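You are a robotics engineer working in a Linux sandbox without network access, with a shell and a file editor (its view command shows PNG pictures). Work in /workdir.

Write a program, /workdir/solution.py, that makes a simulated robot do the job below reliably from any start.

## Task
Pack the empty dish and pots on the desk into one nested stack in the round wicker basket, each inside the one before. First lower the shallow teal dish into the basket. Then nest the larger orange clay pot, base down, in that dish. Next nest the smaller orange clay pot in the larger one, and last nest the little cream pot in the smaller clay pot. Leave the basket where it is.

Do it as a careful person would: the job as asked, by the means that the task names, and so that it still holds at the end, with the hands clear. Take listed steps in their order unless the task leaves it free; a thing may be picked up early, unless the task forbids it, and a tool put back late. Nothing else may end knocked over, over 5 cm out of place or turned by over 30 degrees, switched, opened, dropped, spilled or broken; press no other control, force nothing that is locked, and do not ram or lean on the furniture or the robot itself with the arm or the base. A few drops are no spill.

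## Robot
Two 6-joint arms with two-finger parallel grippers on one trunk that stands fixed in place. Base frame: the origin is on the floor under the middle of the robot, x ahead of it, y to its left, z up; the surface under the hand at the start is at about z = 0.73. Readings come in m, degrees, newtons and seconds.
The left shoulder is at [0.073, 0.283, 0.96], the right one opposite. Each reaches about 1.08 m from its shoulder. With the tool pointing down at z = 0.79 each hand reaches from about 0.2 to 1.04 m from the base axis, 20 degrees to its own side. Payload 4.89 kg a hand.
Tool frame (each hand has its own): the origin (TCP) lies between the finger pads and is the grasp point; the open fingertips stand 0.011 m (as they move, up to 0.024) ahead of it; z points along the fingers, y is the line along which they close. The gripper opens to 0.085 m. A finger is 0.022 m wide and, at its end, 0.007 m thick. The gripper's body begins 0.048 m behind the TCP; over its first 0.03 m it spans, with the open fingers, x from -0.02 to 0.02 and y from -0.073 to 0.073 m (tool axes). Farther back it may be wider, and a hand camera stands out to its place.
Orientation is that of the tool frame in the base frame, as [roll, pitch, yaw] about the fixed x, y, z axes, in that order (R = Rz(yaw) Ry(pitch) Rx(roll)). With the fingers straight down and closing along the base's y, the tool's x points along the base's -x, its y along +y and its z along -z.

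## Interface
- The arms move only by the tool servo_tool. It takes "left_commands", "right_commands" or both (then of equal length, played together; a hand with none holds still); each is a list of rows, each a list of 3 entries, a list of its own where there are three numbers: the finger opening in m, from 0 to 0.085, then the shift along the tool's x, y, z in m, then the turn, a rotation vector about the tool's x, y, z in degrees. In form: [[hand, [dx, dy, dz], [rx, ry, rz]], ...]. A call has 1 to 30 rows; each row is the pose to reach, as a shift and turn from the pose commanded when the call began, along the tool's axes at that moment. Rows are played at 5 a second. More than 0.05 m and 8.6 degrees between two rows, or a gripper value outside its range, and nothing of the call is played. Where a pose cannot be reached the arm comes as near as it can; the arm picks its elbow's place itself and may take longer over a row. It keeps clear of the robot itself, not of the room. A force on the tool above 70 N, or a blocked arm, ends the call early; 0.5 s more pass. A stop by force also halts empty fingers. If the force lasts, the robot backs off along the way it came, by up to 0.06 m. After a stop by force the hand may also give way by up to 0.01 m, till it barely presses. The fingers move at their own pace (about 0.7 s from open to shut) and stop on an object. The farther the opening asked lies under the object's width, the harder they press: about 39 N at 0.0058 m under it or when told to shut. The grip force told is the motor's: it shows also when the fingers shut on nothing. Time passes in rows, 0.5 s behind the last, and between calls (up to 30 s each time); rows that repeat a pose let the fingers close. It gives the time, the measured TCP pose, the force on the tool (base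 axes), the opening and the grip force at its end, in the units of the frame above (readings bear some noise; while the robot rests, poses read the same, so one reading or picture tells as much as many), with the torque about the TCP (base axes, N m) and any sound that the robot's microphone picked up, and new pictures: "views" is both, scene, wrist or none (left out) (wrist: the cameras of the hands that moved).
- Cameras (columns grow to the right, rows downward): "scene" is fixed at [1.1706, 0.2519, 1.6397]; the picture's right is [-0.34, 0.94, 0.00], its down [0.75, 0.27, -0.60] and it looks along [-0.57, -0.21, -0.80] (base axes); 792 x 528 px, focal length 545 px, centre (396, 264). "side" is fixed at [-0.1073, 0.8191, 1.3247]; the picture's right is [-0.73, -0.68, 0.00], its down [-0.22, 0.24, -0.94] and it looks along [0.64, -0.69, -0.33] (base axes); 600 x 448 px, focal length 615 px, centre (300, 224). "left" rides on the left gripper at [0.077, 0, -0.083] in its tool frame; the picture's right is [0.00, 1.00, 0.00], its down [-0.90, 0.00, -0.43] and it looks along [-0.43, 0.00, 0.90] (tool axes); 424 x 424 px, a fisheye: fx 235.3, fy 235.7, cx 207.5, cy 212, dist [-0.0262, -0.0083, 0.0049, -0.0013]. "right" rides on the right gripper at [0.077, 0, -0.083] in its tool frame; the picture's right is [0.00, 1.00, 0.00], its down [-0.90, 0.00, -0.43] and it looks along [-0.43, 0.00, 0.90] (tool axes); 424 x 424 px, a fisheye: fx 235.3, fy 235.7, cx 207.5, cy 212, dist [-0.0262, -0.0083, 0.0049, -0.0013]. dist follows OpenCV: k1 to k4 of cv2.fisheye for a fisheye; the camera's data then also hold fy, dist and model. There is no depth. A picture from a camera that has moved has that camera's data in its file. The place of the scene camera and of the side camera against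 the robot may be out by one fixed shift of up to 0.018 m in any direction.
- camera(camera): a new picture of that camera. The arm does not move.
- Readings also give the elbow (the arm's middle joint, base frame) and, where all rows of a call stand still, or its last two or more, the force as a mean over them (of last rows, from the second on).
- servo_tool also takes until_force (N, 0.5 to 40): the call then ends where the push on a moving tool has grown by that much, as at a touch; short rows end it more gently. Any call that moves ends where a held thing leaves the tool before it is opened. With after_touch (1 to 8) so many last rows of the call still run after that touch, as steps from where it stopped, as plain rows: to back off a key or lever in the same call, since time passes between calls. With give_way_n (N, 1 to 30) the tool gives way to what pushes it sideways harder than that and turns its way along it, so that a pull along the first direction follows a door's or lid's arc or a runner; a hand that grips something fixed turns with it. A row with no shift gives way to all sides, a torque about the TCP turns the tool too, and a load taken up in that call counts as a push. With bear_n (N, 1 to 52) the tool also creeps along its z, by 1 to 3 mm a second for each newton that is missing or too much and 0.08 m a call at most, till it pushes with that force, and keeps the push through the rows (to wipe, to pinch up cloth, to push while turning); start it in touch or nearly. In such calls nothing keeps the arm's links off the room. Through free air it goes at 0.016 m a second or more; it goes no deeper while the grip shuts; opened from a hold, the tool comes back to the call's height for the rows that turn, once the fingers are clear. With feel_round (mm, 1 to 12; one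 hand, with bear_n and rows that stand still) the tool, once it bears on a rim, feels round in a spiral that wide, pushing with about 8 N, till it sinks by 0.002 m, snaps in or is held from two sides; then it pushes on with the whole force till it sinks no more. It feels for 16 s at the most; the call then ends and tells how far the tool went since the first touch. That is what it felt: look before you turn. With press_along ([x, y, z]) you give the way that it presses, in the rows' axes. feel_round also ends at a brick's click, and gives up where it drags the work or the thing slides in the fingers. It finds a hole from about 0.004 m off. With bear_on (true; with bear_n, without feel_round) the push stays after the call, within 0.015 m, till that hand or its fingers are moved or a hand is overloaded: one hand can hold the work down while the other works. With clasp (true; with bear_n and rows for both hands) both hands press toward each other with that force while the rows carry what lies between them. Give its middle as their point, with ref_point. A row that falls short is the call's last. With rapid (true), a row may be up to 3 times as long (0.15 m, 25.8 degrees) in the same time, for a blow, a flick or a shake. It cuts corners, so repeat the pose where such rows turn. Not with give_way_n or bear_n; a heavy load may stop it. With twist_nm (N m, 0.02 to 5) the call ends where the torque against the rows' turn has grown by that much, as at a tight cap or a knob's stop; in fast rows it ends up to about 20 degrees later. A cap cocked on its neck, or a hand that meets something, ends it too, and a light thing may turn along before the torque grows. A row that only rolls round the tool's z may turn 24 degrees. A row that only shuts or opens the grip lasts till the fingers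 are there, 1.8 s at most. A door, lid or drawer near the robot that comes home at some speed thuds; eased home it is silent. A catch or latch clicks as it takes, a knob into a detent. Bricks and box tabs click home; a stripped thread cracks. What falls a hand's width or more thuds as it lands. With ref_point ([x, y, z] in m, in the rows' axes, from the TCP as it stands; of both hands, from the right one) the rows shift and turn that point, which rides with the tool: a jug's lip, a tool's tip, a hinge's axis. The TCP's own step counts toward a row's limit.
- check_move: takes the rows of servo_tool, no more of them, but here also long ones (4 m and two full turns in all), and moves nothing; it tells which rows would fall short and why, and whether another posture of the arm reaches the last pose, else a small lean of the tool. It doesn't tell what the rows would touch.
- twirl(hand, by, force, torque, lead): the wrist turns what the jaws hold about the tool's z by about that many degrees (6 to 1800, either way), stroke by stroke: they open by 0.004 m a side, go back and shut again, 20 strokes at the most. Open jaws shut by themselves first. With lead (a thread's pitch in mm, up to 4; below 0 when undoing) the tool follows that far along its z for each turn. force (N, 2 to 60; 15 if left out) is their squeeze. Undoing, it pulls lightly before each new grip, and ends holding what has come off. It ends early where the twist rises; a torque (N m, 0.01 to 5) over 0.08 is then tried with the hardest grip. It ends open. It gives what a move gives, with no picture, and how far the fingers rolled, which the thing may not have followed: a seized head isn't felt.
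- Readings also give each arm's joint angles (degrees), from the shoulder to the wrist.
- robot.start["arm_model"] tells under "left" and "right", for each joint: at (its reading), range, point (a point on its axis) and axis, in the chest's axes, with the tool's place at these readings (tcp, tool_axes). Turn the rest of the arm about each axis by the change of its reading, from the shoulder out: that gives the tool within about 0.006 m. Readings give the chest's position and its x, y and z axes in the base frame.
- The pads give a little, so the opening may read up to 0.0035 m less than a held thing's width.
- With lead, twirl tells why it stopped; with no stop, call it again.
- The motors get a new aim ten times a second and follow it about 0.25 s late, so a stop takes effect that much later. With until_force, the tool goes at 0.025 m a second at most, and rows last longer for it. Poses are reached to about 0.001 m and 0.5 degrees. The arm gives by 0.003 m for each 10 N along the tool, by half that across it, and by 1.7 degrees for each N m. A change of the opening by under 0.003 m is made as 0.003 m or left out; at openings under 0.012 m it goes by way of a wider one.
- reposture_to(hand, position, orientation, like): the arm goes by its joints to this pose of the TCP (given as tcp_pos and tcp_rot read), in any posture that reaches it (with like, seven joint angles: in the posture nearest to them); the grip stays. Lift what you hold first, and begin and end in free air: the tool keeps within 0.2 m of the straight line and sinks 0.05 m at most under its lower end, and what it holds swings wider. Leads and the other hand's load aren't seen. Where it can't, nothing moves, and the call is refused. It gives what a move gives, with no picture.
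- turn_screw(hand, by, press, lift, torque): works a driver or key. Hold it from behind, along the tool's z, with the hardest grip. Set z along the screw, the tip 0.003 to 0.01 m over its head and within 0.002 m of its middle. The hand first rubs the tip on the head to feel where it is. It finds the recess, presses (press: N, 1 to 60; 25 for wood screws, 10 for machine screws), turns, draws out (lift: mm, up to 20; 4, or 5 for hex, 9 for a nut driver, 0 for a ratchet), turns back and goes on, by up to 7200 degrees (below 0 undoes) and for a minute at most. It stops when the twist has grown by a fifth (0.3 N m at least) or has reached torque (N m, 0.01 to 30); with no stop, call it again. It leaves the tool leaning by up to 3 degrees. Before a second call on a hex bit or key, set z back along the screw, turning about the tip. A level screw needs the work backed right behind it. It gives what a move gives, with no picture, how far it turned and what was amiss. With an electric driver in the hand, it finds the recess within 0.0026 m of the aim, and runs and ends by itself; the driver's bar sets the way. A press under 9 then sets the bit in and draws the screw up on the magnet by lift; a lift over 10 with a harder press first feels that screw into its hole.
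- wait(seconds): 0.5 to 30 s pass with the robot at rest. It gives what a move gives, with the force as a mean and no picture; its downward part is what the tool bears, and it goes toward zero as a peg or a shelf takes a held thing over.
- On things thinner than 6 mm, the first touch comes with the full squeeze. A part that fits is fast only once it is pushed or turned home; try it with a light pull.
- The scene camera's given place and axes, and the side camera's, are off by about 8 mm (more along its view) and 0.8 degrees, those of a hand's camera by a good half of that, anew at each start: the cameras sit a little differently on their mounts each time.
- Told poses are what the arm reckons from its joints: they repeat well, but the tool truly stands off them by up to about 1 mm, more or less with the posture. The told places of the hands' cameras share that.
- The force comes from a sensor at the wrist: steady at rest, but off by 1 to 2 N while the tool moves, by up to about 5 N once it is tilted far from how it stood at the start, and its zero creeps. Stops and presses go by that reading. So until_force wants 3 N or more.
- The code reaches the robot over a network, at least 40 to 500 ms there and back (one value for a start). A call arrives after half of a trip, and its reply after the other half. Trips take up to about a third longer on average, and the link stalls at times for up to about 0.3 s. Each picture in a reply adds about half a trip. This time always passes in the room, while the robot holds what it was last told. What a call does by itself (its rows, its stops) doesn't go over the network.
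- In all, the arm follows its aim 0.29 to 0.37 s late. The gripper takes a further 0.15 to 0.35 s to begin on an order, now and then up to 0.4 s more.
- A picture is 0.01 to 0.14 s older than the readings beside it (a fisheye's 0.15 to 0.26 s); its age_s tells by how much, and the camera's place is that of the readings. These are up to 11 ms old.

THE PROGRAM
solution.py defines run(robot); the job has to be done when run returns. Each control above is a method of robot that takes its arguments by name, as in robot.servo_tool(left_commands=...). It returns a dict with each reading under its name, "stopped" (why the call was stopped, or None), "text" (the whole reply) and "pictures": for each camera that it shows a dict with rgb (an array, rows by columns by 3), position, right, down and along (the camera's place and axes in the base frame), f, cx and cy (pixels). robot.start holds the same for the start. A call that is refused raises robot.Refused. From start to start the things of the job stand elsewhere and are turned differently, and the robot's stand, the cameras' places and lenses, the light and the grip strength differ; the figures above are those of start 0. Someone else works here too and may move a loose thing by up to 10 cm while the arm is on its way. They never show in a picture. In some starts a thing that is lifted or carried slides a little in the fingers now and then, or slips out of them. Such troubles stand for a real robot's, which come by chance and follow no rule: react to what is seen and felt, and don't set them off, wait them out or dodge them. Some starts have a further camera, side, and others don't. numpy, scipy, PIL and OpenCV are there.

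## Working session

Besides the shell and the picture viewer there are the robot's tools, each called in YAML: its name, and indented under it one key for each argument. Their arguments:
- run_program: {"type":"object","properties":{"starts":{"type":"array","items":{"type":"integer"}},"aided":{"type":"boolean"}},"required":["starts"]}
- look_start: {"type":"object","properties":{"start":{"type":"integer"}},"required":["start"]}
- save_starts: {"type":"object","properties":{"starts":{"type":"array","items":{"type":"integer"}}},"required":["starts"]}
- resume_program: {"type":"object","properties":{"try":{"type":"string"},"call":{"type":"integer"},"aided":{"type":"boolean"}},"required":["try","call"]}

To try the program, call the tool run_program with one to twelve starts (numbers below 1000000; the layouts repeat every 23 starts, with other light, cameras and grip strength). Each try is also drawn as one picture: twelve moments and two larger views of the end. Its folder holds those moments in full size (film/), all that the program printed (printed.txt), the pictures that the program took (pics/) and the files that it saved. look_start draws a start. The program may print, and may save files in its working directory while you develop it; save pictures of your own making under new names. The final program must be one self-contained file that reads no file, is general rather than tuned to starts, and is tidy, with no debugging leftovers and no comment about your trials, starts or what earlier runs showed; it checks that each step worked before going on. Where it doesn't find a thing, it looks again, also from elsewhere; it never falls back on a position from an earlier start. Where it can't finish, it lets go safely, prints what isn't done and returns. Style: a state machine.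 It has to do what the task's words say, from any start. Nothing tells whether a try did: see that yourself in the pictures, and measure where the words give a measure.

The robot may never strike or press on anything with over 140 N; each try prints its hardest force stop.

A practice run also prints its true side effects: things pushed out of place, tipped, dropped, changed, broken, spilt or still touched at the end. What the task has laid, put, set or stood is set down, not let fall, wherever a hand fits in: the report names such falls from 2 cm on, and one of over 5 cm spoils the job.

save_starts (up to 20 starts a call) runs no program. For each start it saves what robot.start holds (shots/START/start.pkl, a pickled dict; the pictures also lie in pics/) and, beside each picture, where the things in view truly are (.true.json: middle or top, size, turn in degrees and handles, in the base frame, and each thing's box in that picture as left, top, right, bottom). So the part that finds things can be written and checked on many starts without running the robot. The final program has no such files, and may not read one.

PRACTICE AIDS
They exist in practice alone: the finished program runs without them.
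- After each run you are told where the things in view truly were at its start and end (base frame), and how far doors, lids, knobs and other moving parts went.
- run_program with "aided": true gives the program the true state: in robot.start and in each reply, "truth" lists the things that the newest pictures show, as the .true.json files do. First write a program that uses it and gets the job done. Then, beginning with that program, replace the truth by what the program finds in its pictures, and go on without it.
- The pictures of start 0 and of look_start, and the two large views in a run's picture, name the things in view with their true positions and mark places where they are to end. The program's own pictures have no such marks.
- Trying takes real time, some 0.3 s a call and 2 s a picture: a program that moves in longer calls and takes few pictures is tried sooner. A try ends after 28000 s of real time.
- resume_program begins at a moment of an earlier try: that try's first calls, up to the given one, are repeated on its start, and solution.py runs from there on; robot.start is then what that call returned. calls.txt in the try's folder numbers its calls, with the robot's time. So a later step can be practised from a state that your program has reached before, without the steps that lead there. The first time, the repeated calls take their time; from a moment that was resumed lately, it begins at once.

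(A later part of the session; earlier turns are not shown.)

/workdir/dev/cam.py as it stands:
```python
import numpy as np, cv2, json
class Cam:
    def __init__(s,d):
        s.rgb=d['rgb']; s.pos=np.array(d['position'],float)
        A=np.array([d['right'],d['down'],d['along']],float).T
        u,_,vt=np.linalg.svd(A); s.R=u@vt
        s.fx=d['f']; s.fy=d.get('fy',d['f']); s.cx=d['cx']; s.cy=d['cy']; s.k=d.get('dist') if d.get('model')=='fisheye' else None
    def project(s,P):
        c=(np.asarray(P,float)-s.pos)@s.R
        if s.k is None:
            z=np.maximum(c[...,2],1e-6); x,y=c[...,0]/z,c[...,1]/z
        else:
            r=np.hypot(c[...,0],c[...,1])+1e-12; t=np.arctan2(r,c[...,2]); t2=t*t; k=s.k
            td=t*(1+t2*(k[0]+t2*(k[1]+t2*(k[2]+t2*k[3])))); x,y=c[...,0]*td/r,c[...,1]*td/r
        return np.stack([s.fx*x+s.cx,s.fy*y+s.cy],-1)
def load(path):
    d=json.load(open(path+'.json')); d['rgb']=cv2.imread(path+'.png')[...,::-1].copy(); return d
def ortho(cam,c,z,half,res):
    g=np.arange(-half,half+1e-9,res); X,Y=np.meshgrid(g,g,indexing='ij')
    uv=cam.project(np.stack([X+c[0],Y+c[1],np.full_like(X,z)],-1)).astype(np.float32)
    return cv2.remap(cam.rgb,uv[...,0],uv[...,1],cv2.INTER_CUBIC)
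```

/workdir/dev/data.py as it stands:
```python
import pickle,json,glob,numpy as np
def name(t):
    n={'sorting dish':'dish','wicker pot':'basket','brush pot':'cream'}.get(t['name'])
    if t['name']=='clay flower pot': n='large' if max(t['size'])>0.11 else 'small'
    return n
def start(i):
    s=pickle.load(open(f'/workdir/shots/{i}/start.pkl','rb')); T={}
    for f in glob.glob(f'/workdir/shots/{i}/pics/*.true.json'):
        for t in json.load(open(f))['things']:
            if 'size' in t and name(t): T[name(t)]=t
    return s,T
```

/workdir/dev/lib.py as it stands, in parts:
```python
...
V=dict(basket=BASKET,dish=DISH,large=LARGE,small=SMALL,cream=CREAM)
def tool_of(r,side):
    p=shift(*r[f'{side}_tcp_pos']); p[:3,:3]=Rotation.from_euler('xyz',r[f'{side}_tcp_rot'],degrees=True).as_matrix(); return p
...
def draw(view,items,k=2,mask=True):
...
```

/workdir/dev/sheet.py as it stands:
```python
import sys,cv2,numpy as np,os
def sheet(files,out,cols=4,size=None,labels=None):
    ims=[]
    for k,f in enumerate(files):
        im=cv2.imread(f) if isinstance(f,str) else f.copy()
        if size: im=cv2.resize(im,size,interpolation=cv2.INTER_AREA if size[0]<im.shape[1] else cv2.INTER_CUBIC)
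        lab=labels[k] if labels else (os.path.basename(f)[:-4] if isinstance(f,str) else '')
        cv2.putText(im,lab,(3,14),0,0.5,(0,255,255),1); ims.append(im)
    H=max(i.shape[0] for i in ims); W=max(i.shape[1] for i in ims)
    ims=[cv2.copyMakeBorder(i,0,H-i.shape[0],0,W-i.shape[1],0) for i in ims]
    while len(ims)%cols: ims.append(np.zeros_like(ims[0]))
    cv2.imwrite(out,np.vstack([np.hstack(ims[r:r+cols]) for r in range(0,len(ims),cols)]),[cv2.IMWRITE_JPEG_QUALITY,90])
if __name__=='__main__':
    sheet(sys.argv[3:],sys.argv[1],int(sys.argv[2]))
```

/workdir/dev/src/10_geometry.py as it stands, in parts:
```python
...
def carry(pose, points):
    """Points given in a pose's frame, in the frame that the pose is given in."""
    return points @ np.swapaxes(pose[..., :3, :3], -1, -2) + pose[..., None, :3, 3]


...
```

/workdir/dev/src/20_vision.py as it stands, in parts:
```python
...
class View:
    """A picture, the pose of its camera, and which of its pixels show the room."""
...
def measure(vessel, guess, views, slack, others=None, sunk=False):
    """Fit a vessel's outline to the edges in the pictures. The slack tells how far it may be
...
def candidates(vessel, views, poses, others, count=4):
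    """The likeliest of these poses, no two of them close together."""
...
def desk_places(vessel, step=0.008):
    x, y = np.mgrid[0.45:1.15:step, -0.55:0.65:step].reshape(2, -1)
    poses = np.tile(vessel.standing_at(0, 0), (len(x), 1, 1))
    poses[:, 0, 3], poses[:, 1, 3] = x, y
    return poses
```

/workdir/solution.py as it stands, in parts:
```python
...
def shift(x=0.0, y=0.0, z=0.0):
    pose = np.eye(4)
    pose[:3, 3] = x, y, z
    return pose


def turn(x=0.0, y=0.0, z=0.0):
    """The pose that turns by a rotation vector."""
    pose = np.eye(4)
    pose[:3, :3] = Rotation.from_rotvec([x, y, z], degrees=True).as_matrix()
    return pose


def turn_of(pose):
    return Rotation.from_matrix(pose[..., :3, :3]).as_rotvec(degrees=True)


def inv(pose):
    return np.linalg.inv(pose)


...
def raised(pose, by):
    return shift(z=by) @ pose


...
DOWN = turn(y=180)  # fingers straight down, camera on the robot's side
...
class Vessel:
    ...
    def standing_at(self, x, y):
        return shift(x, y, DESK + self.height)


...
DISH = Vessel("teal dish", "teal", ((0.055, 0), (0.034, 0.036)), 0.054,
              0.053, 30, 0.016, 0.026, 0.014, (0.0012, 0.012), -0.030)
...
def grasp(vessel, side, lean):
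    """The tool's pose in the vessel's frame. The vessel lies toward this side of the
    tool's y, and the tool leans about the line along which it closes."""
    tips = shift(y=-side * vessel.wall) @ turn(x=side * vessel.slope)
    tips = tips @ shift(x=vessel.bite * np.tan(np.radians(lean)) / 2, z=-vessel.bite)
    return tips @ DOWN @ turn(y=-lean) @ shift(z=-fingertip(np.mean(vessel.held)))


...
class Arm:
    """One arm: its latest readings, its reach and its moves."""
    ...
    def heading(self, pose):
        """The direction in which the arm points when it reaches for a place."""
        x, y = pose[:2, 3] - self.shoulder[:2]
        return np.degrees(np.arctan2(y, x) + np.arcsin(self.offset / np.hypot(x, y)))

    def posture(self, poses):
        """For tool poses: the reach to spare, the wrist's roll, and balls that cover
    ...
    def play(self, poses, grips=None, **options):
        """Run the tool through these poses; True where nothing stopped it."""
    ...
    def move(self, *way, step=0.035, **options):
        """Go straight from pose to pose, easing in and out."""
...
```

View /workdir/dev/out/a.jpg

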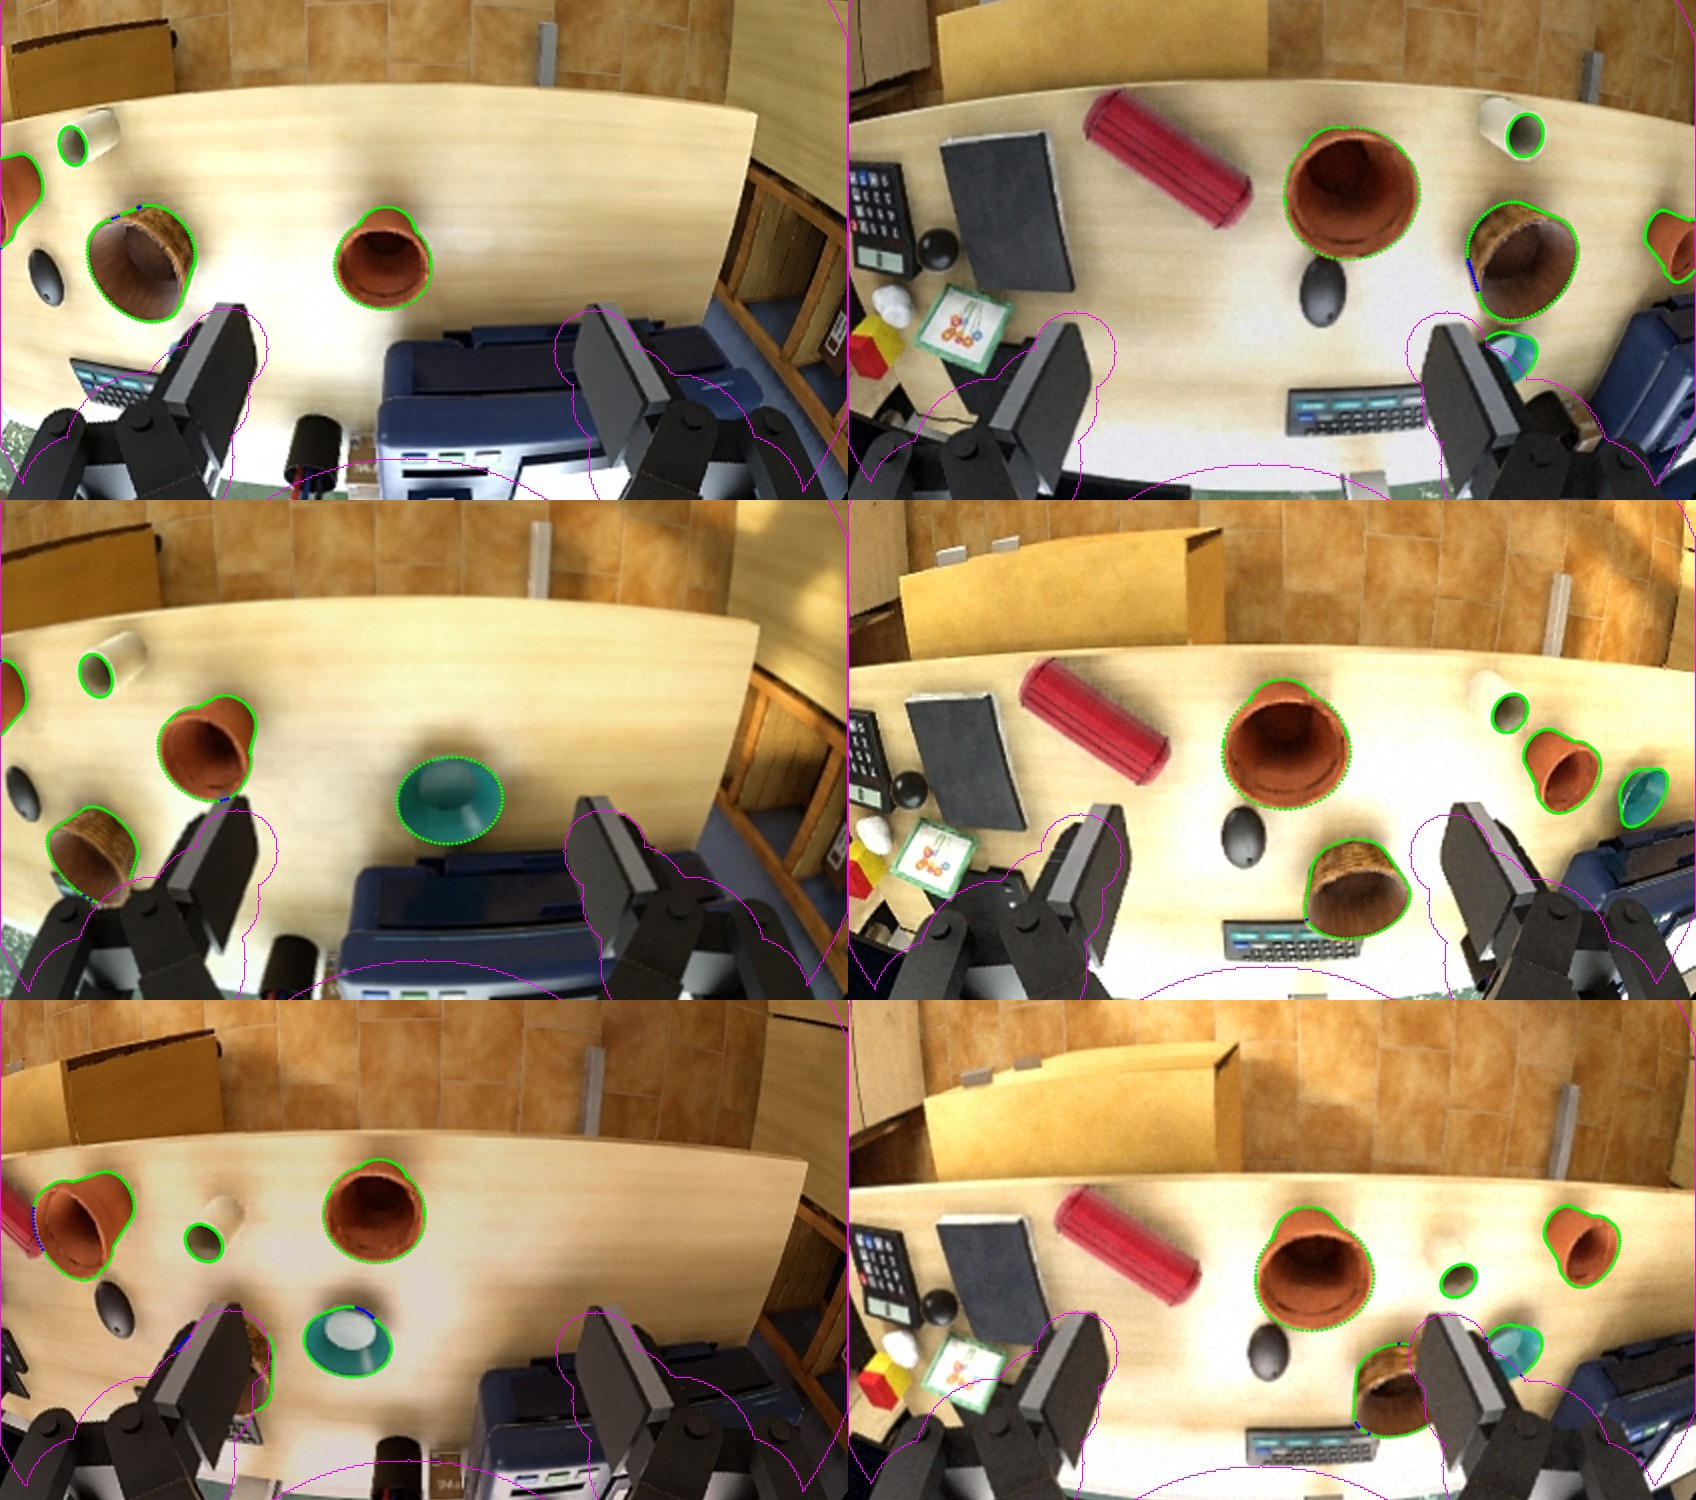

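```bash
cd /workdir && cat > dev/x6.py <<'E'
def run(robot):
    import pickle
    np.set_printoptions(suppress=True,precision=4)
    arms=[Arm(robot,s) for s in ('left','right')]; shots=[]
    def park(a): a.move(shift(0.42,0.48*a.outward,1.08)@turn(z=20*a.outward)@DOWN)
    for a in arms: park(a)
    for a in arms:
        o=a.outward
        for x,y,z,yaw in ((0.70,0.28,1.04,-60),(0.82,0.25,1.10,0),(0.74,0.02,1.04,60),(0.64,0.10,1.0,0)):
            p=shift(x,y*o,z)@turn(z=yaw*o)@DOWN
            a.move(p,p,views='wrist'); shots.append((a.side,a.reply))
            print(a.side,a.reply['clock'],(a.pose[:3,3]-p[:3,3]).round(3),a.posture(p)[:2])
        park(a)
    pickle.dump((robot.start,shots),open('shots.pkl','wb'))
    a=arms[1]
    for lp in ((0.42,0.48),(0.5,0.36)):
        if lp[0]==0.5: arms[0].move(shift(0.5,0.36,1.08)@DOWN)
        pick=DISH.standing_at(0.738,0.226); pick=pick@turn(z=a.heading(pick)-34)@grasp(DISH,-1,0)
        part=inv(a.pose)@np.array([raised(pick,0.2),raised(pick,0.08),pick])
        r=robot.check_move(right_commands=[[0.03,row[:3,3].tolist(),turn_of(row).tolist()] for row in part]); r.pop('truth',0); print({k:v for k,v in r.items() if k!='text'})
E
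cat dev/src/10*.py dev/src/30*.py dev/x6.py > solution.py
```

```text
(no output)
```

run_program:
  starts: [22,6,16,33]
  aided: true

```text
start 22: the program ran to its end; ended at 47 s after 15 calls; force stops 0; side effects: none; picture: runs/009_start22/film.png
truly, at the start (base frame, m): sorting dish middle [0.738, 0.226, 0.748], turned -19.0 degrees; wicker pot middle [0.894, -0.099, 0.766], turned 80.0 degrees; clay flower pot middle [0.704, -0.168, 0.781], turned 28.0 degrees; clay flower pot middle [0.773, 0.375, 0.771], turned -163.0 degrees; brush pot middle [0.742, 0.064, 0.765], turned 144.0 degrees; printer power key middle [0.957, 0.36, 0.922], slid to -0.0 (shut 0.0, open 0.002); printer copy key middle [0.957, 0.324, 0.922], slid to -0.0 (shut 0.0, open 0.002); printer scan key middle [0.957, 0.288, 0.922], slid to -0.0 (shut 0.0, open 0.002); printer output flap middle [0.936, 0.485, 0.814], turned to 0.0 degrees (shut 0.0, open 90.0); pencil case middle [0.71, -0.44, 0.759]; ink hatch middle [1.046, 0.315, 0.936], turned to -0.0 degrees (shut 0.0, open 95.0)
truly, at the end (base frame, m): sorting dish middle [0.738, 0.226, 0.748], turned -19.0 degrees; wicker pot middle [0.894, -0.099, 0.766], turned 80.0 degrees; clay flower pot middle [0.704, -0.168, 0.781], turned 28.0 degrees; clay flower pot middle [0.773, 0.375, 0.771], turned -163.0 degrees; brush pot middle [0.742, 0.064, 0.765], turned 144.0 degrees; pencil case middle [0.71, -0.44, 0.759]
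truly, parts that move: printer power key slides from 0 (shut) to 2 (open) mm: -0 at the start, -0 to -0 on the way, -0 at the end; printer copy key slides from 0 (shut) to 2 (open) mm: -0 at the start, -0 to -0 on the way, -0 at the end; printer scan key slides from 0 (shut) to 2 (open) mm: -0 at the start, -0 to -0 on the way, -0 at the end; printer output flap turns from 0 (shut) to 90 (open) degrees: 0 at the start, 0 to 0 on the way, 0 at the end; ink hatch turns from 0 (shut) to 95 (open) degrees: -0 at the start, -0 to -0 on the way, -0 at the end; scanner lid turns from 0 (shut) to 80 (open) degrees: -0 at the start, -0 to -0 on the way, -0 at the end; keyboard print key slides from 0 (shut) to 2 (open) mm: -0 at the start, -0 to -0 on the way, -0 at the end; keyboard mail key slides from 0 (shut) to 2 (open) mm: -0 at the start, -0 to -0 on the way, -0 at the end
left 10.1 [0.001 0.001 0.001] (np.float64(0.1872587771444737), np.float64(59.43370475536432))
left 13.7 [-0.001 -0.    -0.   ] (np.float64(0.0482893240946477), np.float64(-2.725849933787739))
left 17.4 [0.002 0.    0.   ] (np.float64(0.06689857757312245), np.float64(-80.71194076704855))
left 21.0 [-0.002 -0.001 -0.001] (np.float64(0.20004976335494173), np.float64(-17.24644714243836))
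right 29.1 [-0.     0.001  0.001] (np.float64(0.1872593356920158), np.float64(-59.49082430022231))
right 32.8 [-0.    -0.     0.001] (np.float64(0.04829211496072805), np.float64(2.6781521085216298))
right 36.4 [-0.     0.     0.001] (np.float64(0.06706746205730385), np.float64(80.66767813445783))
right 40.1 [ 0.    -0.001 -0.   ] (np.float64(0.20020314592290167), np.float64(17.192357040156626))
{'stopped': None, 'right hand would fall short': 'row 1, 2, 3 (row 1: joint 3 at its end (1 is at the shoulder); short by 0.188 m and 8.0 degrees; no clear posture reaches the last pose from here)', 'pictures': {}}
{'stopped': None, 'right hand would fall short': 'row 1, 2, 3 (row 1: joint 3 at its end (1 is at the shoulder); short by 0.188 m and 8.0 degrees; no clear posture reaches the last pose from here)', 'pictures': {}}

start 6: the program ran to its end; ended at 44 s after 15 calls; force stops 0; side effects: none; picture: runs/009_start6/film.png
truly, at the start (base frame, m): sorting dish middle [0.703, 0.128, 0.748], turned -15.0 degrees; wicker pot middle [0.869, -0.052, 0.766], turned -108.0 degrees; clay flower pot middle [0.71, -0.18, 0.781], turned -90.0 degrees; clay flower pot middle [0.742, 0.398, 0.771], turned -154.0 degrees; brush pot middle [0.671, -0.022, 0.765], turned -33.0 degrees; printer power key middle [0.957, 0.41, 0.922], slid to -0.0 (shut 0.0, open 0.002); printer copy key middle [0.957, 0.374, 0.922], slid to -0.0 (shut 0.0, open 0.002); printer scan key middle [0.957, 0.338, 0.922], slid to -0.0 (shut 0.0, open 0.002); printer output flap middle [0.936, 0.535, 0.814], turned to 0.0 degrees (shut 0.0, open 90.0); ink hatch middle [1.046, 0.365, 0.936], turned to -0.0 degrees (shut 0.0, open 95.0)
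truly, at the end (base frame, m): sorting dish middle [0.703, 0.128, 0.748], turned -15.0 degrees; wicker pot middle [0.869, -0.052, 0.766], turned -108.0 degrees; clay flower pot middle [0.71, -0.18, 0.781], turned -90.0 degrees; clay flower pot middle [0.742, 0.398, 0.771], turned -154.0 degrees; brush pot middle [0.671, -0.022, 0.765], turned -33.0 degrees; pencil case middle [0.71, -0.39, 0.759]
truly, parts that move: printer power key slides from 0 (shut) to 2 (open) mm: -0 at the start, -0 to -0 on the way, -0 at the end; printer copy key slides from 0 (shut) to 2 (open) mm: -0 at the start, -0 to -0 on the way, -0 at the end; printer scan key slides from 0 (shut) to 2 (open) mm: -0 at the start, -0 to -0 on the way, -0 at the end; printer output flap turns from 0 (shut) to 90 (open) degrees: 0 at the start, 0 to 0 on the way, 0 at the end; ink hatch turns from 0 (shut) to 95 (open) degrees: -0 at the start, -0 to -0 on the way, -0 at the end; keyboard mail key slides from 0 (shut) to 2 (open) mm: -0 at the start, -0 to -0 on the way, -0 at the end; keyboard print key slides from 0 (shut) to 2 (open) mm: -0 at the start, -0 to -0 on the way, -0 at the end; keyboard enter key slides from 0 (shut) to 2 (open) mm: -0 at the start, -0 to -0 on the way, -0 at the end
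left 9.8 [-0.    -0.     0.001] (np.float64(0.18697829366569618), np.float64(59.461173703940766))
left 13.2 [-0.  0. -0.] (np.float64(0.04801122327733731), np.float64(-2.70234894853179))
left 16.6 [ 0.001 -0.    -0.   ] (np.float64(0.06672344928288332), np.float64(-80.68564313533174))
left 20.0 [-0. -0.  0.] (np.float64(0.19986296497862432), np.float64(-17.215421256034883))
right 27.7 [ 0.    -0.001  0.   ] (np.float64(0.1870426111900969), np.float64(-59.46340073183451))
right 31.1 [ 0.    -0.001 -0.   ] (np.float64(0.04807585521854574), np.float64(2.700487298476332))
right 34.5 [0.001 0.001 0.001] (np.float64(0.06679295345747105), np.float64(80.68380610326778))
right 37.9 [-0.     0.    -0.001] (np.float64(0.19993120074540927), np.float64(17.21321973596805))
{'stopped': None, 'right hand would fall short': 'row 1, 2, 3 (row 1: joint 3 at its end (1 is at the shoulder); short by 0.188 m and 8.0 degrees; no clear posture reaches the last pose from here)', 'pictures': {}}
{'stopped': None, 'right hand would fall short': 'row 1, 2, 3 (row 1: joint 3 at its end (1 is at the shoulder); short by 0.188 m and 8.0 degrees; no clear posture reaches the last pose from here)', 'pictures': {}}

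start 16: the program ran to its end; ended at 48 s after 15 calls; force stops 0; side effects: none; picture: runs/009_start16/film.png
truly, at the start (base frame, m): sorting dish middle [0.723, 0.174, 0.748], turned -166.0 degrees; wicker pot middle [0.75, 0.0, 0.766], turned -90.0 degrees; clay flower pot middle [0.593, -0.021, 0.781], turned 15.0 degrees; clay flower pot middle [0.623, 0.34, 0.771], turned -18.0 degrees; brush pot middle [0.729, -0.118, 0.765], turned 140.0 degrees; printer copy key middle [0.857, 0.374, 0.922], slid to -0.0 (shut 0.0, open 0.002); printer power key middle [0.857, 0.41, 0.922], slid to -0.0 (shut 0.0, open 0.002); printer scan key middle [0.857, 0.338, 0.922], slid to -0.0 (shut 0.0, open 0.002); ink hatch middle [0.946, 0.365, 0.936], turned to -0.0 degrees (shut 0.0, open 95.0); printer output flap middle [0.836, 0.535, 0.814], turned to 0.0 degrees (shut 0.0, open 90.0); pencil case middle [0.61, -0.39, 0.759]; computer mouse middle [0.779, -0.224, 0.747], turned -86.0 degrees; water bill middle [0.992, 0.604, 0.936], its own corners [[0.887, 0.455, 0.936], [1.097, 0.455, 0.936], [1.097, 0.752, 0.936], [0.887, 0.752, 0.936]], 100% lying open; scanner lid middle [0.992, 0.604, 0.929], turned to -0.0 degrees (shut 0.0, open 80.0); shopping note middle [1.084, 0.351, 0.961], its own corners [[1.019, 0.434, 0.928], [1.019, 0.267, 0.994], [1.149, 0.267, 0.994], [1.149, 0.435, 0.927]], 95% lying open
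truly, at the end (base frame, m): sorting dish middle [0.723, 0.174, 0.748], turned -166.0 degrees; wicker pot middle [0.75, 0.0, 0.766], turned -90.0 degrees; clay flower pot middle [0.593, -0.021, 0.781], turned 15.0 degrees; clay flower pot middle [0.623, 0.34, 0.771], turned -18.0 degrees; brush pot middle [0.729, -0.118, 0.765], turned 140.0 degrees; pencil case middle [0.61, -0.39, 0.759]; printer copy key middle [0.857, 0.374, 0.922], slid to -0.0 (shut 0.0, open 0.002); printer scan key middle [0.857, 0.338, 0.922], slid to -0.0 (shut 0.0, open 0.002); printer power key middle [0.857, 0.41, 0.922], slid to -0.0 (shut 0.0, open 0.002); jotter middle [0.68, -0.605, 0.749], turned -89.0 degrees; diary middle [0.68, -0.605, 0.736], turned -91.0 degrees
truly, parts that move: printer copy key slides from 0 (shut) to 2 (open) mm: -0 at the start, -0 to -0 on the way, -0 at the end; printer power key slides from 0 (shut) to 2 (open) mm: -0 at the start, -0 to -0 on the way, -0 at the end; printer scan key slides from 0 (shut) to 2 (open) mm: -0 at the start, -0 to -0 on the way, -0 at the end; ink hatch turns from 0 (shut) to 95 (open) degrees: -0 at the start, -0 to -0 on the way, -0 at the end; printer output flap turns from 0 (shut) to 90 (open) degrees: 0 at the start, 0 to 0 on the way, 0 at the end; scanner lid turns from 0 (shut) to 80 (open) degrees: -0 at the start, -0 to -0 on the way, -0 at the end; keyboard space key slides from 0 (shut) to 2 (open) mm: -0 at the start, -0 to -0 on the way, -0 at the end; keyboard z key slides from 0 (shut) to 2 (open) mm: -0 at the start, -0 to -0 on the way, -0 at the end
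left 10.4 [-0.     0.001  0.   ] (np.float64(0.18720078733006817), np.float64(59.46026882358972))
left 14.1 [0.    0.001 0.   ] (np.float64(0.04823105828009877), np.float64(-2.703661188332393))
left 17.7 [ 0.    -0.     0.001] (np.float64(0.06690207121314096), np.float64(-80.69098288625378))
left 21.5 [-0. -0. -0.] (np.float64(0.2000480195630192), np.float64(-17.22098269430067))
right 29.7 [-0. -0. -0.] (np.float64(0.18725841350736872), np.float64(-59.472821411128024))
right 33.4 [-0. -0.  0.] (np.float64(0.04829090830829319), np.float64(2.693184568249207))
right 37.1 [ 0.001  0.001 -0.   ] (np.float64(0.06701454541613738), np.float64(80.68157918034386))
right 40.8 [-0. -0. -0.] (np.float64(0.20015426374138), np.float64(17.209365032344945))
{'stopped': None, 'right hand would fall short': 'row 1, 2, 3 (row 1: joint 3 at its end (1 is at the shoulder); short by 0.186 m and 8.0 degrees; no clear posture reaches the last pose from here)', 'pictures': {}}
{'stopped': None, 'right hand would fall short': 'row 1, 2, 3 (row 1: joint 3 at its end (1 is at the shoulder); short by 0.186 m and 8.0 degrees; no clear posture reaches the last pose from here)', 'pictures': {}}

start 33: the program ran to its end; ended at 45 s after 15 calls; force stops 0; side effects: none; picture: runs/009_start33/film.png
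truly, at the start (base frame, m): sorting dish middle [0.918, 0.163, 0.748], turned -122.0 degrees; wicker pot middle [0.723, -0.001, 0.766], turned 70.0 degrees; clay flower pot middle [0.625, -0.195, 0.781], turned -29.0 degrees; clay flower pot middle [0.62, 0.246, 0.771], turned 136.0 degrees; brush pot middle [0.588, 0.082, 0.765], turned -33.0 degrees; printer scan key middle [0.857, 0.338, 0.922], slid to -0.0 (shut 0.0, open 0.002); pencil case middle [0.61, -0.39, 0.759]; printer copy key middle [0.857, 0.374, 0.922], slid to -0.0 (shut 0.0, open 0.002); computer mouse middle [0.779, -0.224, 0.747], turned -86.0 degrees; printer power key middle [0.857, 0.41, 0.922], slid to -0.0 (shut 0.0, open 0.002)
truly, at the end (base frame, m): sorting dish middle [0.918, 0.163, 0.748], turned -122.0 degrees; wicker pot middle [0.723, -0.001, 0.766], turned 70.0 degrees; clay flower pot middle [0.625, -0.195, 0.781], turned -29.0 degrees; clay flower pot middle [0.62, 0.246, 0.771], turned 136.0 degrees; brush pot middle [0.588, 0.082, 0.765], turned -33.0 degrees; pencil case middle [0.61, -0.39, 0.759]; printer copy key middle [0.857, 0.374, 0.922], slid to -0.0 (shut 0.0, open 0.002); printer scan key middle [0.857, 0.338, 0.922], slid to -0.0 (shut 0.0, open 0.002); printer power key middle [0.857, 0.41, 0.922], slid to -0.0 (shut 0.0, open 0.002); jotter middle [0.68, -0.605, 0.749], turned -89.0 degrees; diary middle [0.68, -0.605, 0.736], turned -91.0 degrees
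truly, parts that move: printer scan key slides from 0 (shut) to 2 (open) mm: -0 at the start, -0 to -0 on the way, -0 at the end; printer copy key slides from 0 (shut) to 2 (open) mm: -0 at the start, -0 to -0 on the way, -0 at the end; printer power key slides from 0 (shut) to 2 (open) mm: -0 at the start, -0 to -0 on the way, -0 at the end; ink hatch turns from 0 (shut) to 95 (open) degrees: -0 at the start, -0 to -0 on the way, -0 at the end; printer output flap turns from 0 (shut) to 90 (open) degrees: 0 at the start, 0 to 0 on the way, 0 at the end; keyboard space key slides from 0 (shut) to 2 (open) mm: -0 at the start, -0 to -0 on the way, -0 at the end; keyboard z key slides from 0 (shut) to 2 (open) mm: -0 at the start, -0 to -0 on the way, -0 at the end; keyboard save key slides from 0 (shut) to 2 (open) mm: -0 at the start, -0 to -0 on the way, -0 at the end
left 9.8 [ 0.001 -0.001 -0.   ] (np.float64(0.18682858905750266), np.float64(59.46374465873295))
left 13.3 [ 0.     0.001 -0.001] (np.float64(0.047864653288258285), np.float64(-2.700199798428657))
left 16.8 [ 0.001 -0.     0.001] (np.float64(0.06659538225155437), np.float64(-80.68352240507275))
left 20.3 [ 0. -0. -0.] (np.float64(0.19972814588484145), np.float64(-17.212879748359565))
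right 28.2 [-0.001  0.    -0.001] (np.float64(0.18689942305362117), np.float64(-59.46401801392612))
right 31.6 [-0.     0.    -0.001] (np.float64(0.04793376977398556), np.float64(2.6999712917175467))
right 35.1 [0.001 0.001 0.001] (np.float64(0.06665701338028152), np.float64(80.6832969201009))
right 38.6 [-0.001  0.    -0.   ] (np.float64(0.19979292673367455), np.float64(17.21260952414497))
{'stopped': None, 'right hand would fall short': 'row 1, 2, 3 (row 1: joint 3 at its end (1 is at the shoulder); short by 0.188 m and 8.0 degrees; no clear posture reaches the last pose from here)', 'pictures': {}}
{'stopped': None, 'right hand would fall short': 'row 1, 2, 3 (row 1: joint 3 at its end (1 is at the shoulder); short by 0.188 m and 8.0 degrees; no clear posture reaches the last pose from here)', 'pictures': {}}
```

```bash
cd /workdir/dev && cat > t8.py <<'E'
from lib import *
import pickle
s,shots=pickle.load(open('../runs/009_start22/shots.pkl','rb'))
class R: start=s
a=Arm(R,'right')
print(s['arm_model']['right'])
print(a.shoulder,a.upper,a.fore,a.offset,a.knuckle,a.hand)
for r in (-34,34):
  pick=DISH.standing_at(0.738,0.226); pick=pick@turn(z=a.heading(pick)+r)@grasp(DISH,-1,0)
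  for h in (0,0.08,0.2): print(r,h,raised(pick,h)[:3,3],pick[:3,2],a.posture(raised(pick,h)))
E
python3 t8.py; grep -n -m8 '' ../runs/008_start22/printed.txt
```

```text
{'at': [11.01, 7.27, 0.0, 92.97, 100.22, 90.0, 11.02], 'range': [[-170.0, 170.0], [-95.0, 112.0], [0.0, 0.0], [2.0, 164.0], [-66.0, 273.0], [-170.0, 170.0], [-175.0, 175.0]], 'point': [[0.06, -0.42, 0.0], [0.0336, -0.2845, 0.0], [0.0336, -0.2845, 0.0], [0.1115, -0.4029, 0.4216], [0.4901, -0.3292, 0.3519], [0.4659, -0.2045, 0.3519], [0.564, -0.1854, 0.2519]], 'axis': [[0.0, 0.0, 1.0], [-0.191, 0.9816, 0.0], [0.0, 0.0, 0.0], [-0.191, 0.9816, 0.0], [0.191, -0.9816, 0.0], [-0.9816, -0.191, 0.0004], [-0.0004, -0.0001, -1.0]], 'slides': [False, False, False, False, False, False, False], 'tcp': [0.5639, -0.1854, 0.1098], 'tool_axes': [[-1.0, 0.0002, 0.0004], [0.0002, 1.0, -0.0001], [-0.0004, -0.0001, -1.0]]}
[ 0.0601 -0.4197  0.96  ] 0.4250253722255364 0.39195374601995675 -0.1340079 0.09998305999999997 0.24205888999999997
-34 0 [0.7366 0.2832 0.7733] [ 0.012  -0.4999 -0.866 ] (np.float64(-0.14734796859310983), np.float64(46.235559386352676), array([[0.7337, 0.4042, 0.9829, 0.06  ],
       [0.6661, 0.34  , 1.0191, 0.06  ],
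       [0.7583, 0.2428, 1.0191, 0.06  ],
       [0.6187, 0.1103, 1.0472, 0.06  ]]))
-34 0.08 [0.7366 0.2832 0.8533] [ 0.012  -0.4999 -0.866 ] (np.float64(-0.1555304106872858), np.float64(46.235559386352676), array([[0.7337, 0.4042, 1.0629, 0.06  ],
       [0.6661, 0.34  , 1.0991, 0.06  ],
       [0.7583, 0.2428, 1.0991, 0.06  ],
       [0.6187, 0.1103, 1.1112, 0.06  ]]))
-34 0.2 [0.7366 0.2832 0.9733] [ 0.012  -0.4999 -0.866 ] (np.float64(-0.1797890915438738), np.float64(46.235559386352676), array([[0.7337, 0.4042, 1.1829, 0.06  ],
       [0.6661, 0.34  , 1.2191, 0.06  ],
       [0.7583, 0.2428, 1.2191, 0.06  ],
       [0.6187, 0.1103, 1.2072, 0.06  ]]))
34 0 [0.6844 0.2462 0.7733] [ 0.468  -0.1761 -0.866 ] (np.float64(0.051073005263512994), np.float64(-27.214376051513998), array([[0.5712, 0.2888, 0.9829, 0.06  ],
       [0.5028, 0.2195, 0.9601, 0.06  ],
       [0.5982, 0.1254, 0.9601, 0.06  ],
       [0.4905, 0.0164, 1.0001, 0.06  ]]))
34 0.08 [0.6844 0.2462 0.8533] [ 0.468  -0.1761 -0.866 ] (np.float64(0.04689747322110627), np.float64(-27.214376051513998), array([[0.5712, 0.2888, 1.0629, 0.06  ],
       [0.5028, 0.2195, 1.0401, 0.06  ],
       [0.5982, 0.1254, 1.0401, 0.06  ],
       [0.4905, 0.0164, 1.0641, 0.06  ]]))
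34 0.2 [0.6844 0.2462 0.9733] [ 0.468  -0.1761 -0.866 ] (np.float64(0.025369309593581302), np.float64(-27.214376051513998), array([[0.5712, 0.2888, 1.1829, 0.06  ],
       [0.5028, 0.2195, 1.1601, 0.06  ],
       [0.5982, 0.1254, 1.1601, 0.06  ],
       [0.4905, 0.0164, 1.1601, 0.06  ]]))
1:   0.0 start wicker  [0.894, -0.099, 0.766] t0 | teal di [0.738, 0.226, 0.748] t0 | larger  [0.704, -0.168, 0.781] t0 | smaller [0.773, 0.375, 0.771] t0 | cream p [0.742, 0.064, 0.765] t0 
2:teal dish right cost 0.14 side -1 tilt 30 roll -34.0
3:  12.0 hover teal di [0.738, 0.226, 0.748] t0 tcp [0.6801 0.2314 0.9021] w 0.026 fz 0.4 
4:  13.2 near teal di [0.738, 0.226, 0.748] t0 tcp [0.6802 0.2313 0.9026] w 0.026 fz 0.3 
5:  17.0 grip teal di [0.738, 0.226, 0.748] t0 tcp [0.6802 0.2314 0.9006] w 0.0 fz 0.4 
6:  18.9 lift teal di [0.738, 0.226, 0.748] t0 tcp [0.6804 0.2314 0.9254] w 0.0 fz 0.2 
7:  24.8 above teal di [0.738, 0.226, 0.748] t0 | wicker  [0.894, -0.099, 0.766] t0 tcp [ 0.8506 -0.0843  1.0314] w 0.0 fz 0.0 
8:  29.6 down -0.0033 teal di [0.738, 0.226, 0.748] t0 | wicker  [0.894, -0.099, 0.766] t0 tcp [ 0.8688 -0.1163  0.9487] w 0.0 fz -0.1 
```

```bash
cd /workdir/dev && cat > t9.py <<'E'
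from lib import *
import pickle,time
def calibrate(views, places):
    """views: list of (side, View)"""
    rows=[]
    for side,view in views:
        for k,(v,pose) in enumerate(places.items()):
            others={u:p for u,p in places.items() if u is not v}
            m=measure(v,pose,[view],(0.012,0.012,0.05),others)
            if m.support>0.7 and m.seen>0.6:
                rows.append((side,k,view.camera,carry(inv(view.camera),m.pose[None,:3,3])[0],v))
    P0=np.array([p[:3,3] for p in places.values()])
    def mount(x): return shift(*x[:3])@turn(*x[3:])
    def res(x):
        M={'left':mount(x[:6]),'right':mount(x[6:12])}; P=P0+x[12:].reshape(-1,3); out=[]
        for side,k,cam,q,v in rows:
            e=carry(inv(cam@M[side]),P[k][None])[0]-q; d=np.linalg.norm(q); along=e@q/d
            out+=list((e-along*q/d)/(0.0003+0.001*d))+[along/(0.03*d)]
        return np.r_[out,x[:12]/np.tile([0.004]*3+[0.4]*3,2),x[14::3]/0.001]
    r=least_squares(res,np.zeros(12+P0.size),loss='soft_l1',x_scale='jac')
    e=res(r.x)[:4*len(rows)].reshape(-1,4)
    print(len(rows),'rms lat',np.sqrt((e[:,:3]**2).sum(1).mean()/2).round(2),'depth%',{v.name[:5]:(3*np.mean([x[3] for x,rw in zip(e,rows) if rw[4] is v])).round(2) for v in places})
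    return {'left':r.x[:6],'right':r.x[6:12]},P0+r.x[12:].reshape(-1,3)
for i in (22,6,16,33):
    s,shots=pickle.load(open(f'../runs/009_start{i}/shots.pkl','rb')); _,T=start(i); t=time.time()
    shots=[('left',s),('right',s)]+shots
    views=[(n,View(r['pictures'][n],np.eye(4),tool_of(r,n),r[n+'_gripper_width'])) for n,r in shots]
    places={}
    for n in ('dish','large','small','basket','cream'):
        v=V[n]; c=candidates(v,[w for _,w in views],desk_places(v),places)
        print('   ',n,[(round(sc,2),round(1000*np.linalg.norm(p[:2,3]-T[n]['centre'][:2]))) for p,sc in c])
        places[v]=c[0][0]
    M,P=calibrate(views,places)
    print(i,'mount',M['left']*[1e3,1e3,1e3,1,1,1],M['right']*[1e3,1e3,1e3,1,1,1],'%.1fs'%(time.time()-t))
    print(((P-np.array([[*T[n]['centre'][:2],0.73+V[n].height] for n in ('dish','large','small','basket','cream')]))*1000).round(1).tolist())
    if i==33: sheet([draw(w,[],1) for _,w in views],'out/a.jpg',5)
E
python3 t9.py
```

```text
    dish [(np.float64(0.94), 0), (np.float64(0.26), 32), (np.float64(0.17), 36), (np.float64(0.17), 34)]
    large [(np.float64(0.84), 6), (np.float64(0.43), 560), (np.float64(0.34), 182), (np.float64(0.3), 532)]
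    small [(np.float64(0.87), 6), (np.float64(0.28), 478), (np.float64(0.25), 478), (np.float64(0.25), 781)]
    basket [(np.float64(0.57), 5), (np.float64(0.32), 28), (np.float64(0.24), 722), (np.float64(0.21), 436)]
    cream [(np.float64(0.9), 7), (np.float64(0.44), 404), (np.float64(0.43), 349), (np.float64(0.42), 666)]
40 rms lat 0.59 depth% {'teal ': np.float64(-1.69), 'large': np.float64(-2.16), 'small': np.float64(-1.51), 'wicke': np.float64(1.16), 'cream': np.float64(-1.63)}
22 mount [ 5.7986 -1.7631 -3.974  -0.2926 -0.4232 -0.1566] [ 4.4352 -5.5792 -1.3935  0.1956 -0.1248  0.2262] 4.9s
[[1.2, -0.7, -0.5], [0.7, -0.5, 0.8], [1.6, -0.6, 0.5], [-0.2, -0.5, -0.9], [1.7, -1.1, -0.0]]
    dish [(np.float64(0.93), 8), (np.float64(0.23), 28), (np.float64(0.18), 459), (np.float64(0.18), 421)]
    large [(np.float64(0.82), 4), (np.float64(0.38), 591), (np.float64(0.26), 558), (np.float64(0.24), 34)]
    small [(np.float64(0.86), 6), (np.float64(0.23), 28), (np.float64(0.18), 38), (np.float64(0.17), 463)]
    basket [(np.float64(0.59), 4), (np.float64(0.27), 35), (np.float64(0.21), 29), (np.float64(0.2), 676)]
    cream [(np.float64(0.75), 5), (np.float64(0.37), 630), (np.float64(0.37), 447), (np.float64(0.32), 585)]
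39 rms lat 1.19 depth% {'teal ': np.float64(-1.3), 'large': np.float64(-1.7), 'small': np.float64(-1.58), 'wicke': np.float64(0.91), 'cream': np.float64(-1.2)}
6 mount [ 1.3508 -0.5034  1.4055  0.0472  0.7468 -0.1716] [-0.3766  2.6312  2.1764 -0.1237 -0.1852  0.6536] 4.5s
[[-0.7, -0.8, -0.1], [-0.1, -1.1, 0.4], [-0.7, -1.0, 1.0], [0.1, -0.5, -1.3], [0.0, -0.8, 0.0]]
    dish [(np.float64(0.95), 4), (np.float64(0.22), 28), (np.float64(0.21), 31), (np.float64(0.19), 35)]
    large [(np.float64(0.81), 1), (np.float64(0.45), 376), (np.float64(0.3), 351), (np.float64(0.24), 346)]
    small [(np.float64(0.92), 4), (np.float64(0.31), 373), (np.float64(0.23), 360), (np.float64(0.21), 340)]
    basket [(np.float64(0.53), 7), (np.float64(0.25), 27), (np.float64(0.2), 31), (np.float64(0.19), 381)]
    cream [(np.float64(0.78), 1), (np.float64(0.51), 504), (np.float64(0.39), 544), (np.float64(0.39), 544)]
39 rms lat 0.66 depth% {'teal ': np.float64(-1.48), 'large': np.float64(-1.73), 'small': np.float64(-1.28), 'wicke': np.float64(0.77), 'cream': np.float64(-1.06)}
16 mount [ 2.6223  0.4419 -4.9689  0.027  -0.0527  0.2038] [-0.0687  5.2889 -1.6202  0.3707  0.091  -0.3681] 3.9s
[[0.3, -0.8, -0.2], [0.3, -0.8, 0.6], [0.0, -0.8, 0.4], [0.7, -0.1, -1.4], [1.1, -1.2, -0.2]]
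    dish [(np.float64(0.94), 10), (np.float64(0.21), 23), (np.float64(0.21), 36), (np.float64(0.17), 43)]
    large [(np.float64(0.88), 3), (np.float64(0.44), 453), (np.float64(0.28), 421), (np.float64(0.26), 36)]
    small [(np.float64(0.91), 7), (np.float64(0.24), 282), (np.float64(0.2), 36), (np.float64(0.2), 29)]
    basket [(np.float64(0.67), 5), (np.float64(0.24), 529), (np.float64(0.22), 31), (np.float64(0.22), 493)]
    cream [(np.float64(0.82), 10), (np.float64(0.4), 575), (np.float64(0.36), 428), (np.float64(0.35), 470)]
40 rms lat 0.66 depth% {'teal ': np.float64(-2.26), 'large': np.float64(-2.6), 'small': np.float64(-2.05), 'wicke': np.float64(1.59), 'cream': np.float64(-2.63)}
33 mount [ 3.1418 -0.2239  5.5254 -0.1152  0.0775  0.0711] [ 2.405  -0.367  -8.4607  0.095   0.0093  0.0192] 3.3s
[[2.7, -2.6, -0.5], [2.1, -0.8, 1.4], [3.1, -2.4, 0.3], [2.3, -2.2, -1.6], [3.2, -2.3, 0.2]]
```

View /workdir/dev/out/a.jpg

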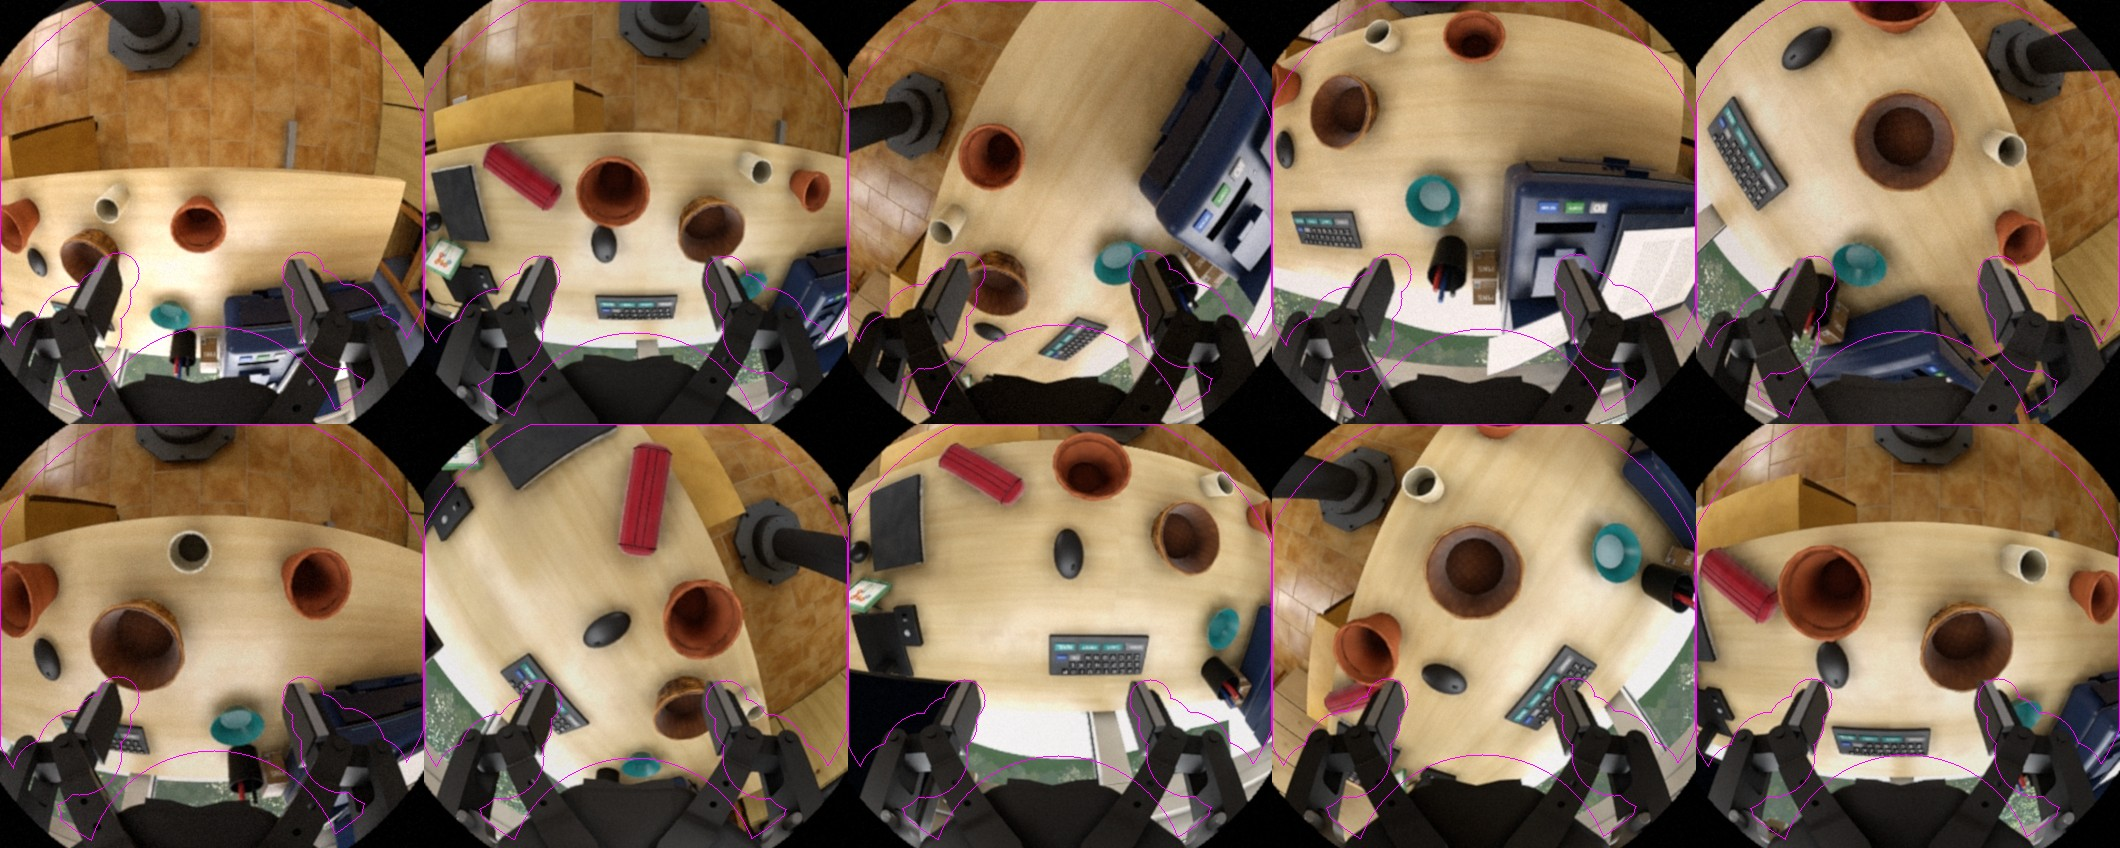

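```bash
cd /workdir && cat > dev/x6.py <<'E'
def run(robot):
    import pickle
    np.set_printoptions(suppress=True,precision=4)
    arms=[Arm(robot,s) for s in ('left','right')]; shots=[]; late=[]
    def park(a): a.move(shift(0.42,0.48*a.outward,1.08)@turn(z=20*a.outward)@DOWN)
    for a in arms: park(a)
    for a in arms:
        o=a.outward
        for x,y,z,yaw in ((0.68,0.22,1.04,-90),(0.82,0.25,1.10,0),(0.74,0.02,1.04,90),(0.64,0.10,1.0,0)):
            p=shift(x,y*o,z)@turn(z=yaw*o)@DOWN
            a.move(p,p,views='wrist'); shots.append((a.side,a.reply)); p0=a.pose; r0=a.reply
            a.play([a.pose]*4,views='wrist'); late.append((a.side,a.reply))
            g=[cv2.cvtColor(r['pictures'][a.side]['rgb'],cv2.COLOR_RGB2GRAY)[100:240,100:320].astype(np.float32) for r in (r0,a.reply)]
            print(a.side,((a.pose-p0)[:3,3]*1000).round(1),turn_of(inv(p0)@a.pose).round(2),np.round(cv2.phaseCorrelate(*g)[0],2),r0['pictures'][a.side]['age_s'])
        park(a)
    pickle.dump((robot.start,shots,late),open('shots.pkl','wb'))
E
cat dev/src/10*.py dev/src/30*.py dev/x6.py > solution.py
```

```text
(no output)
```

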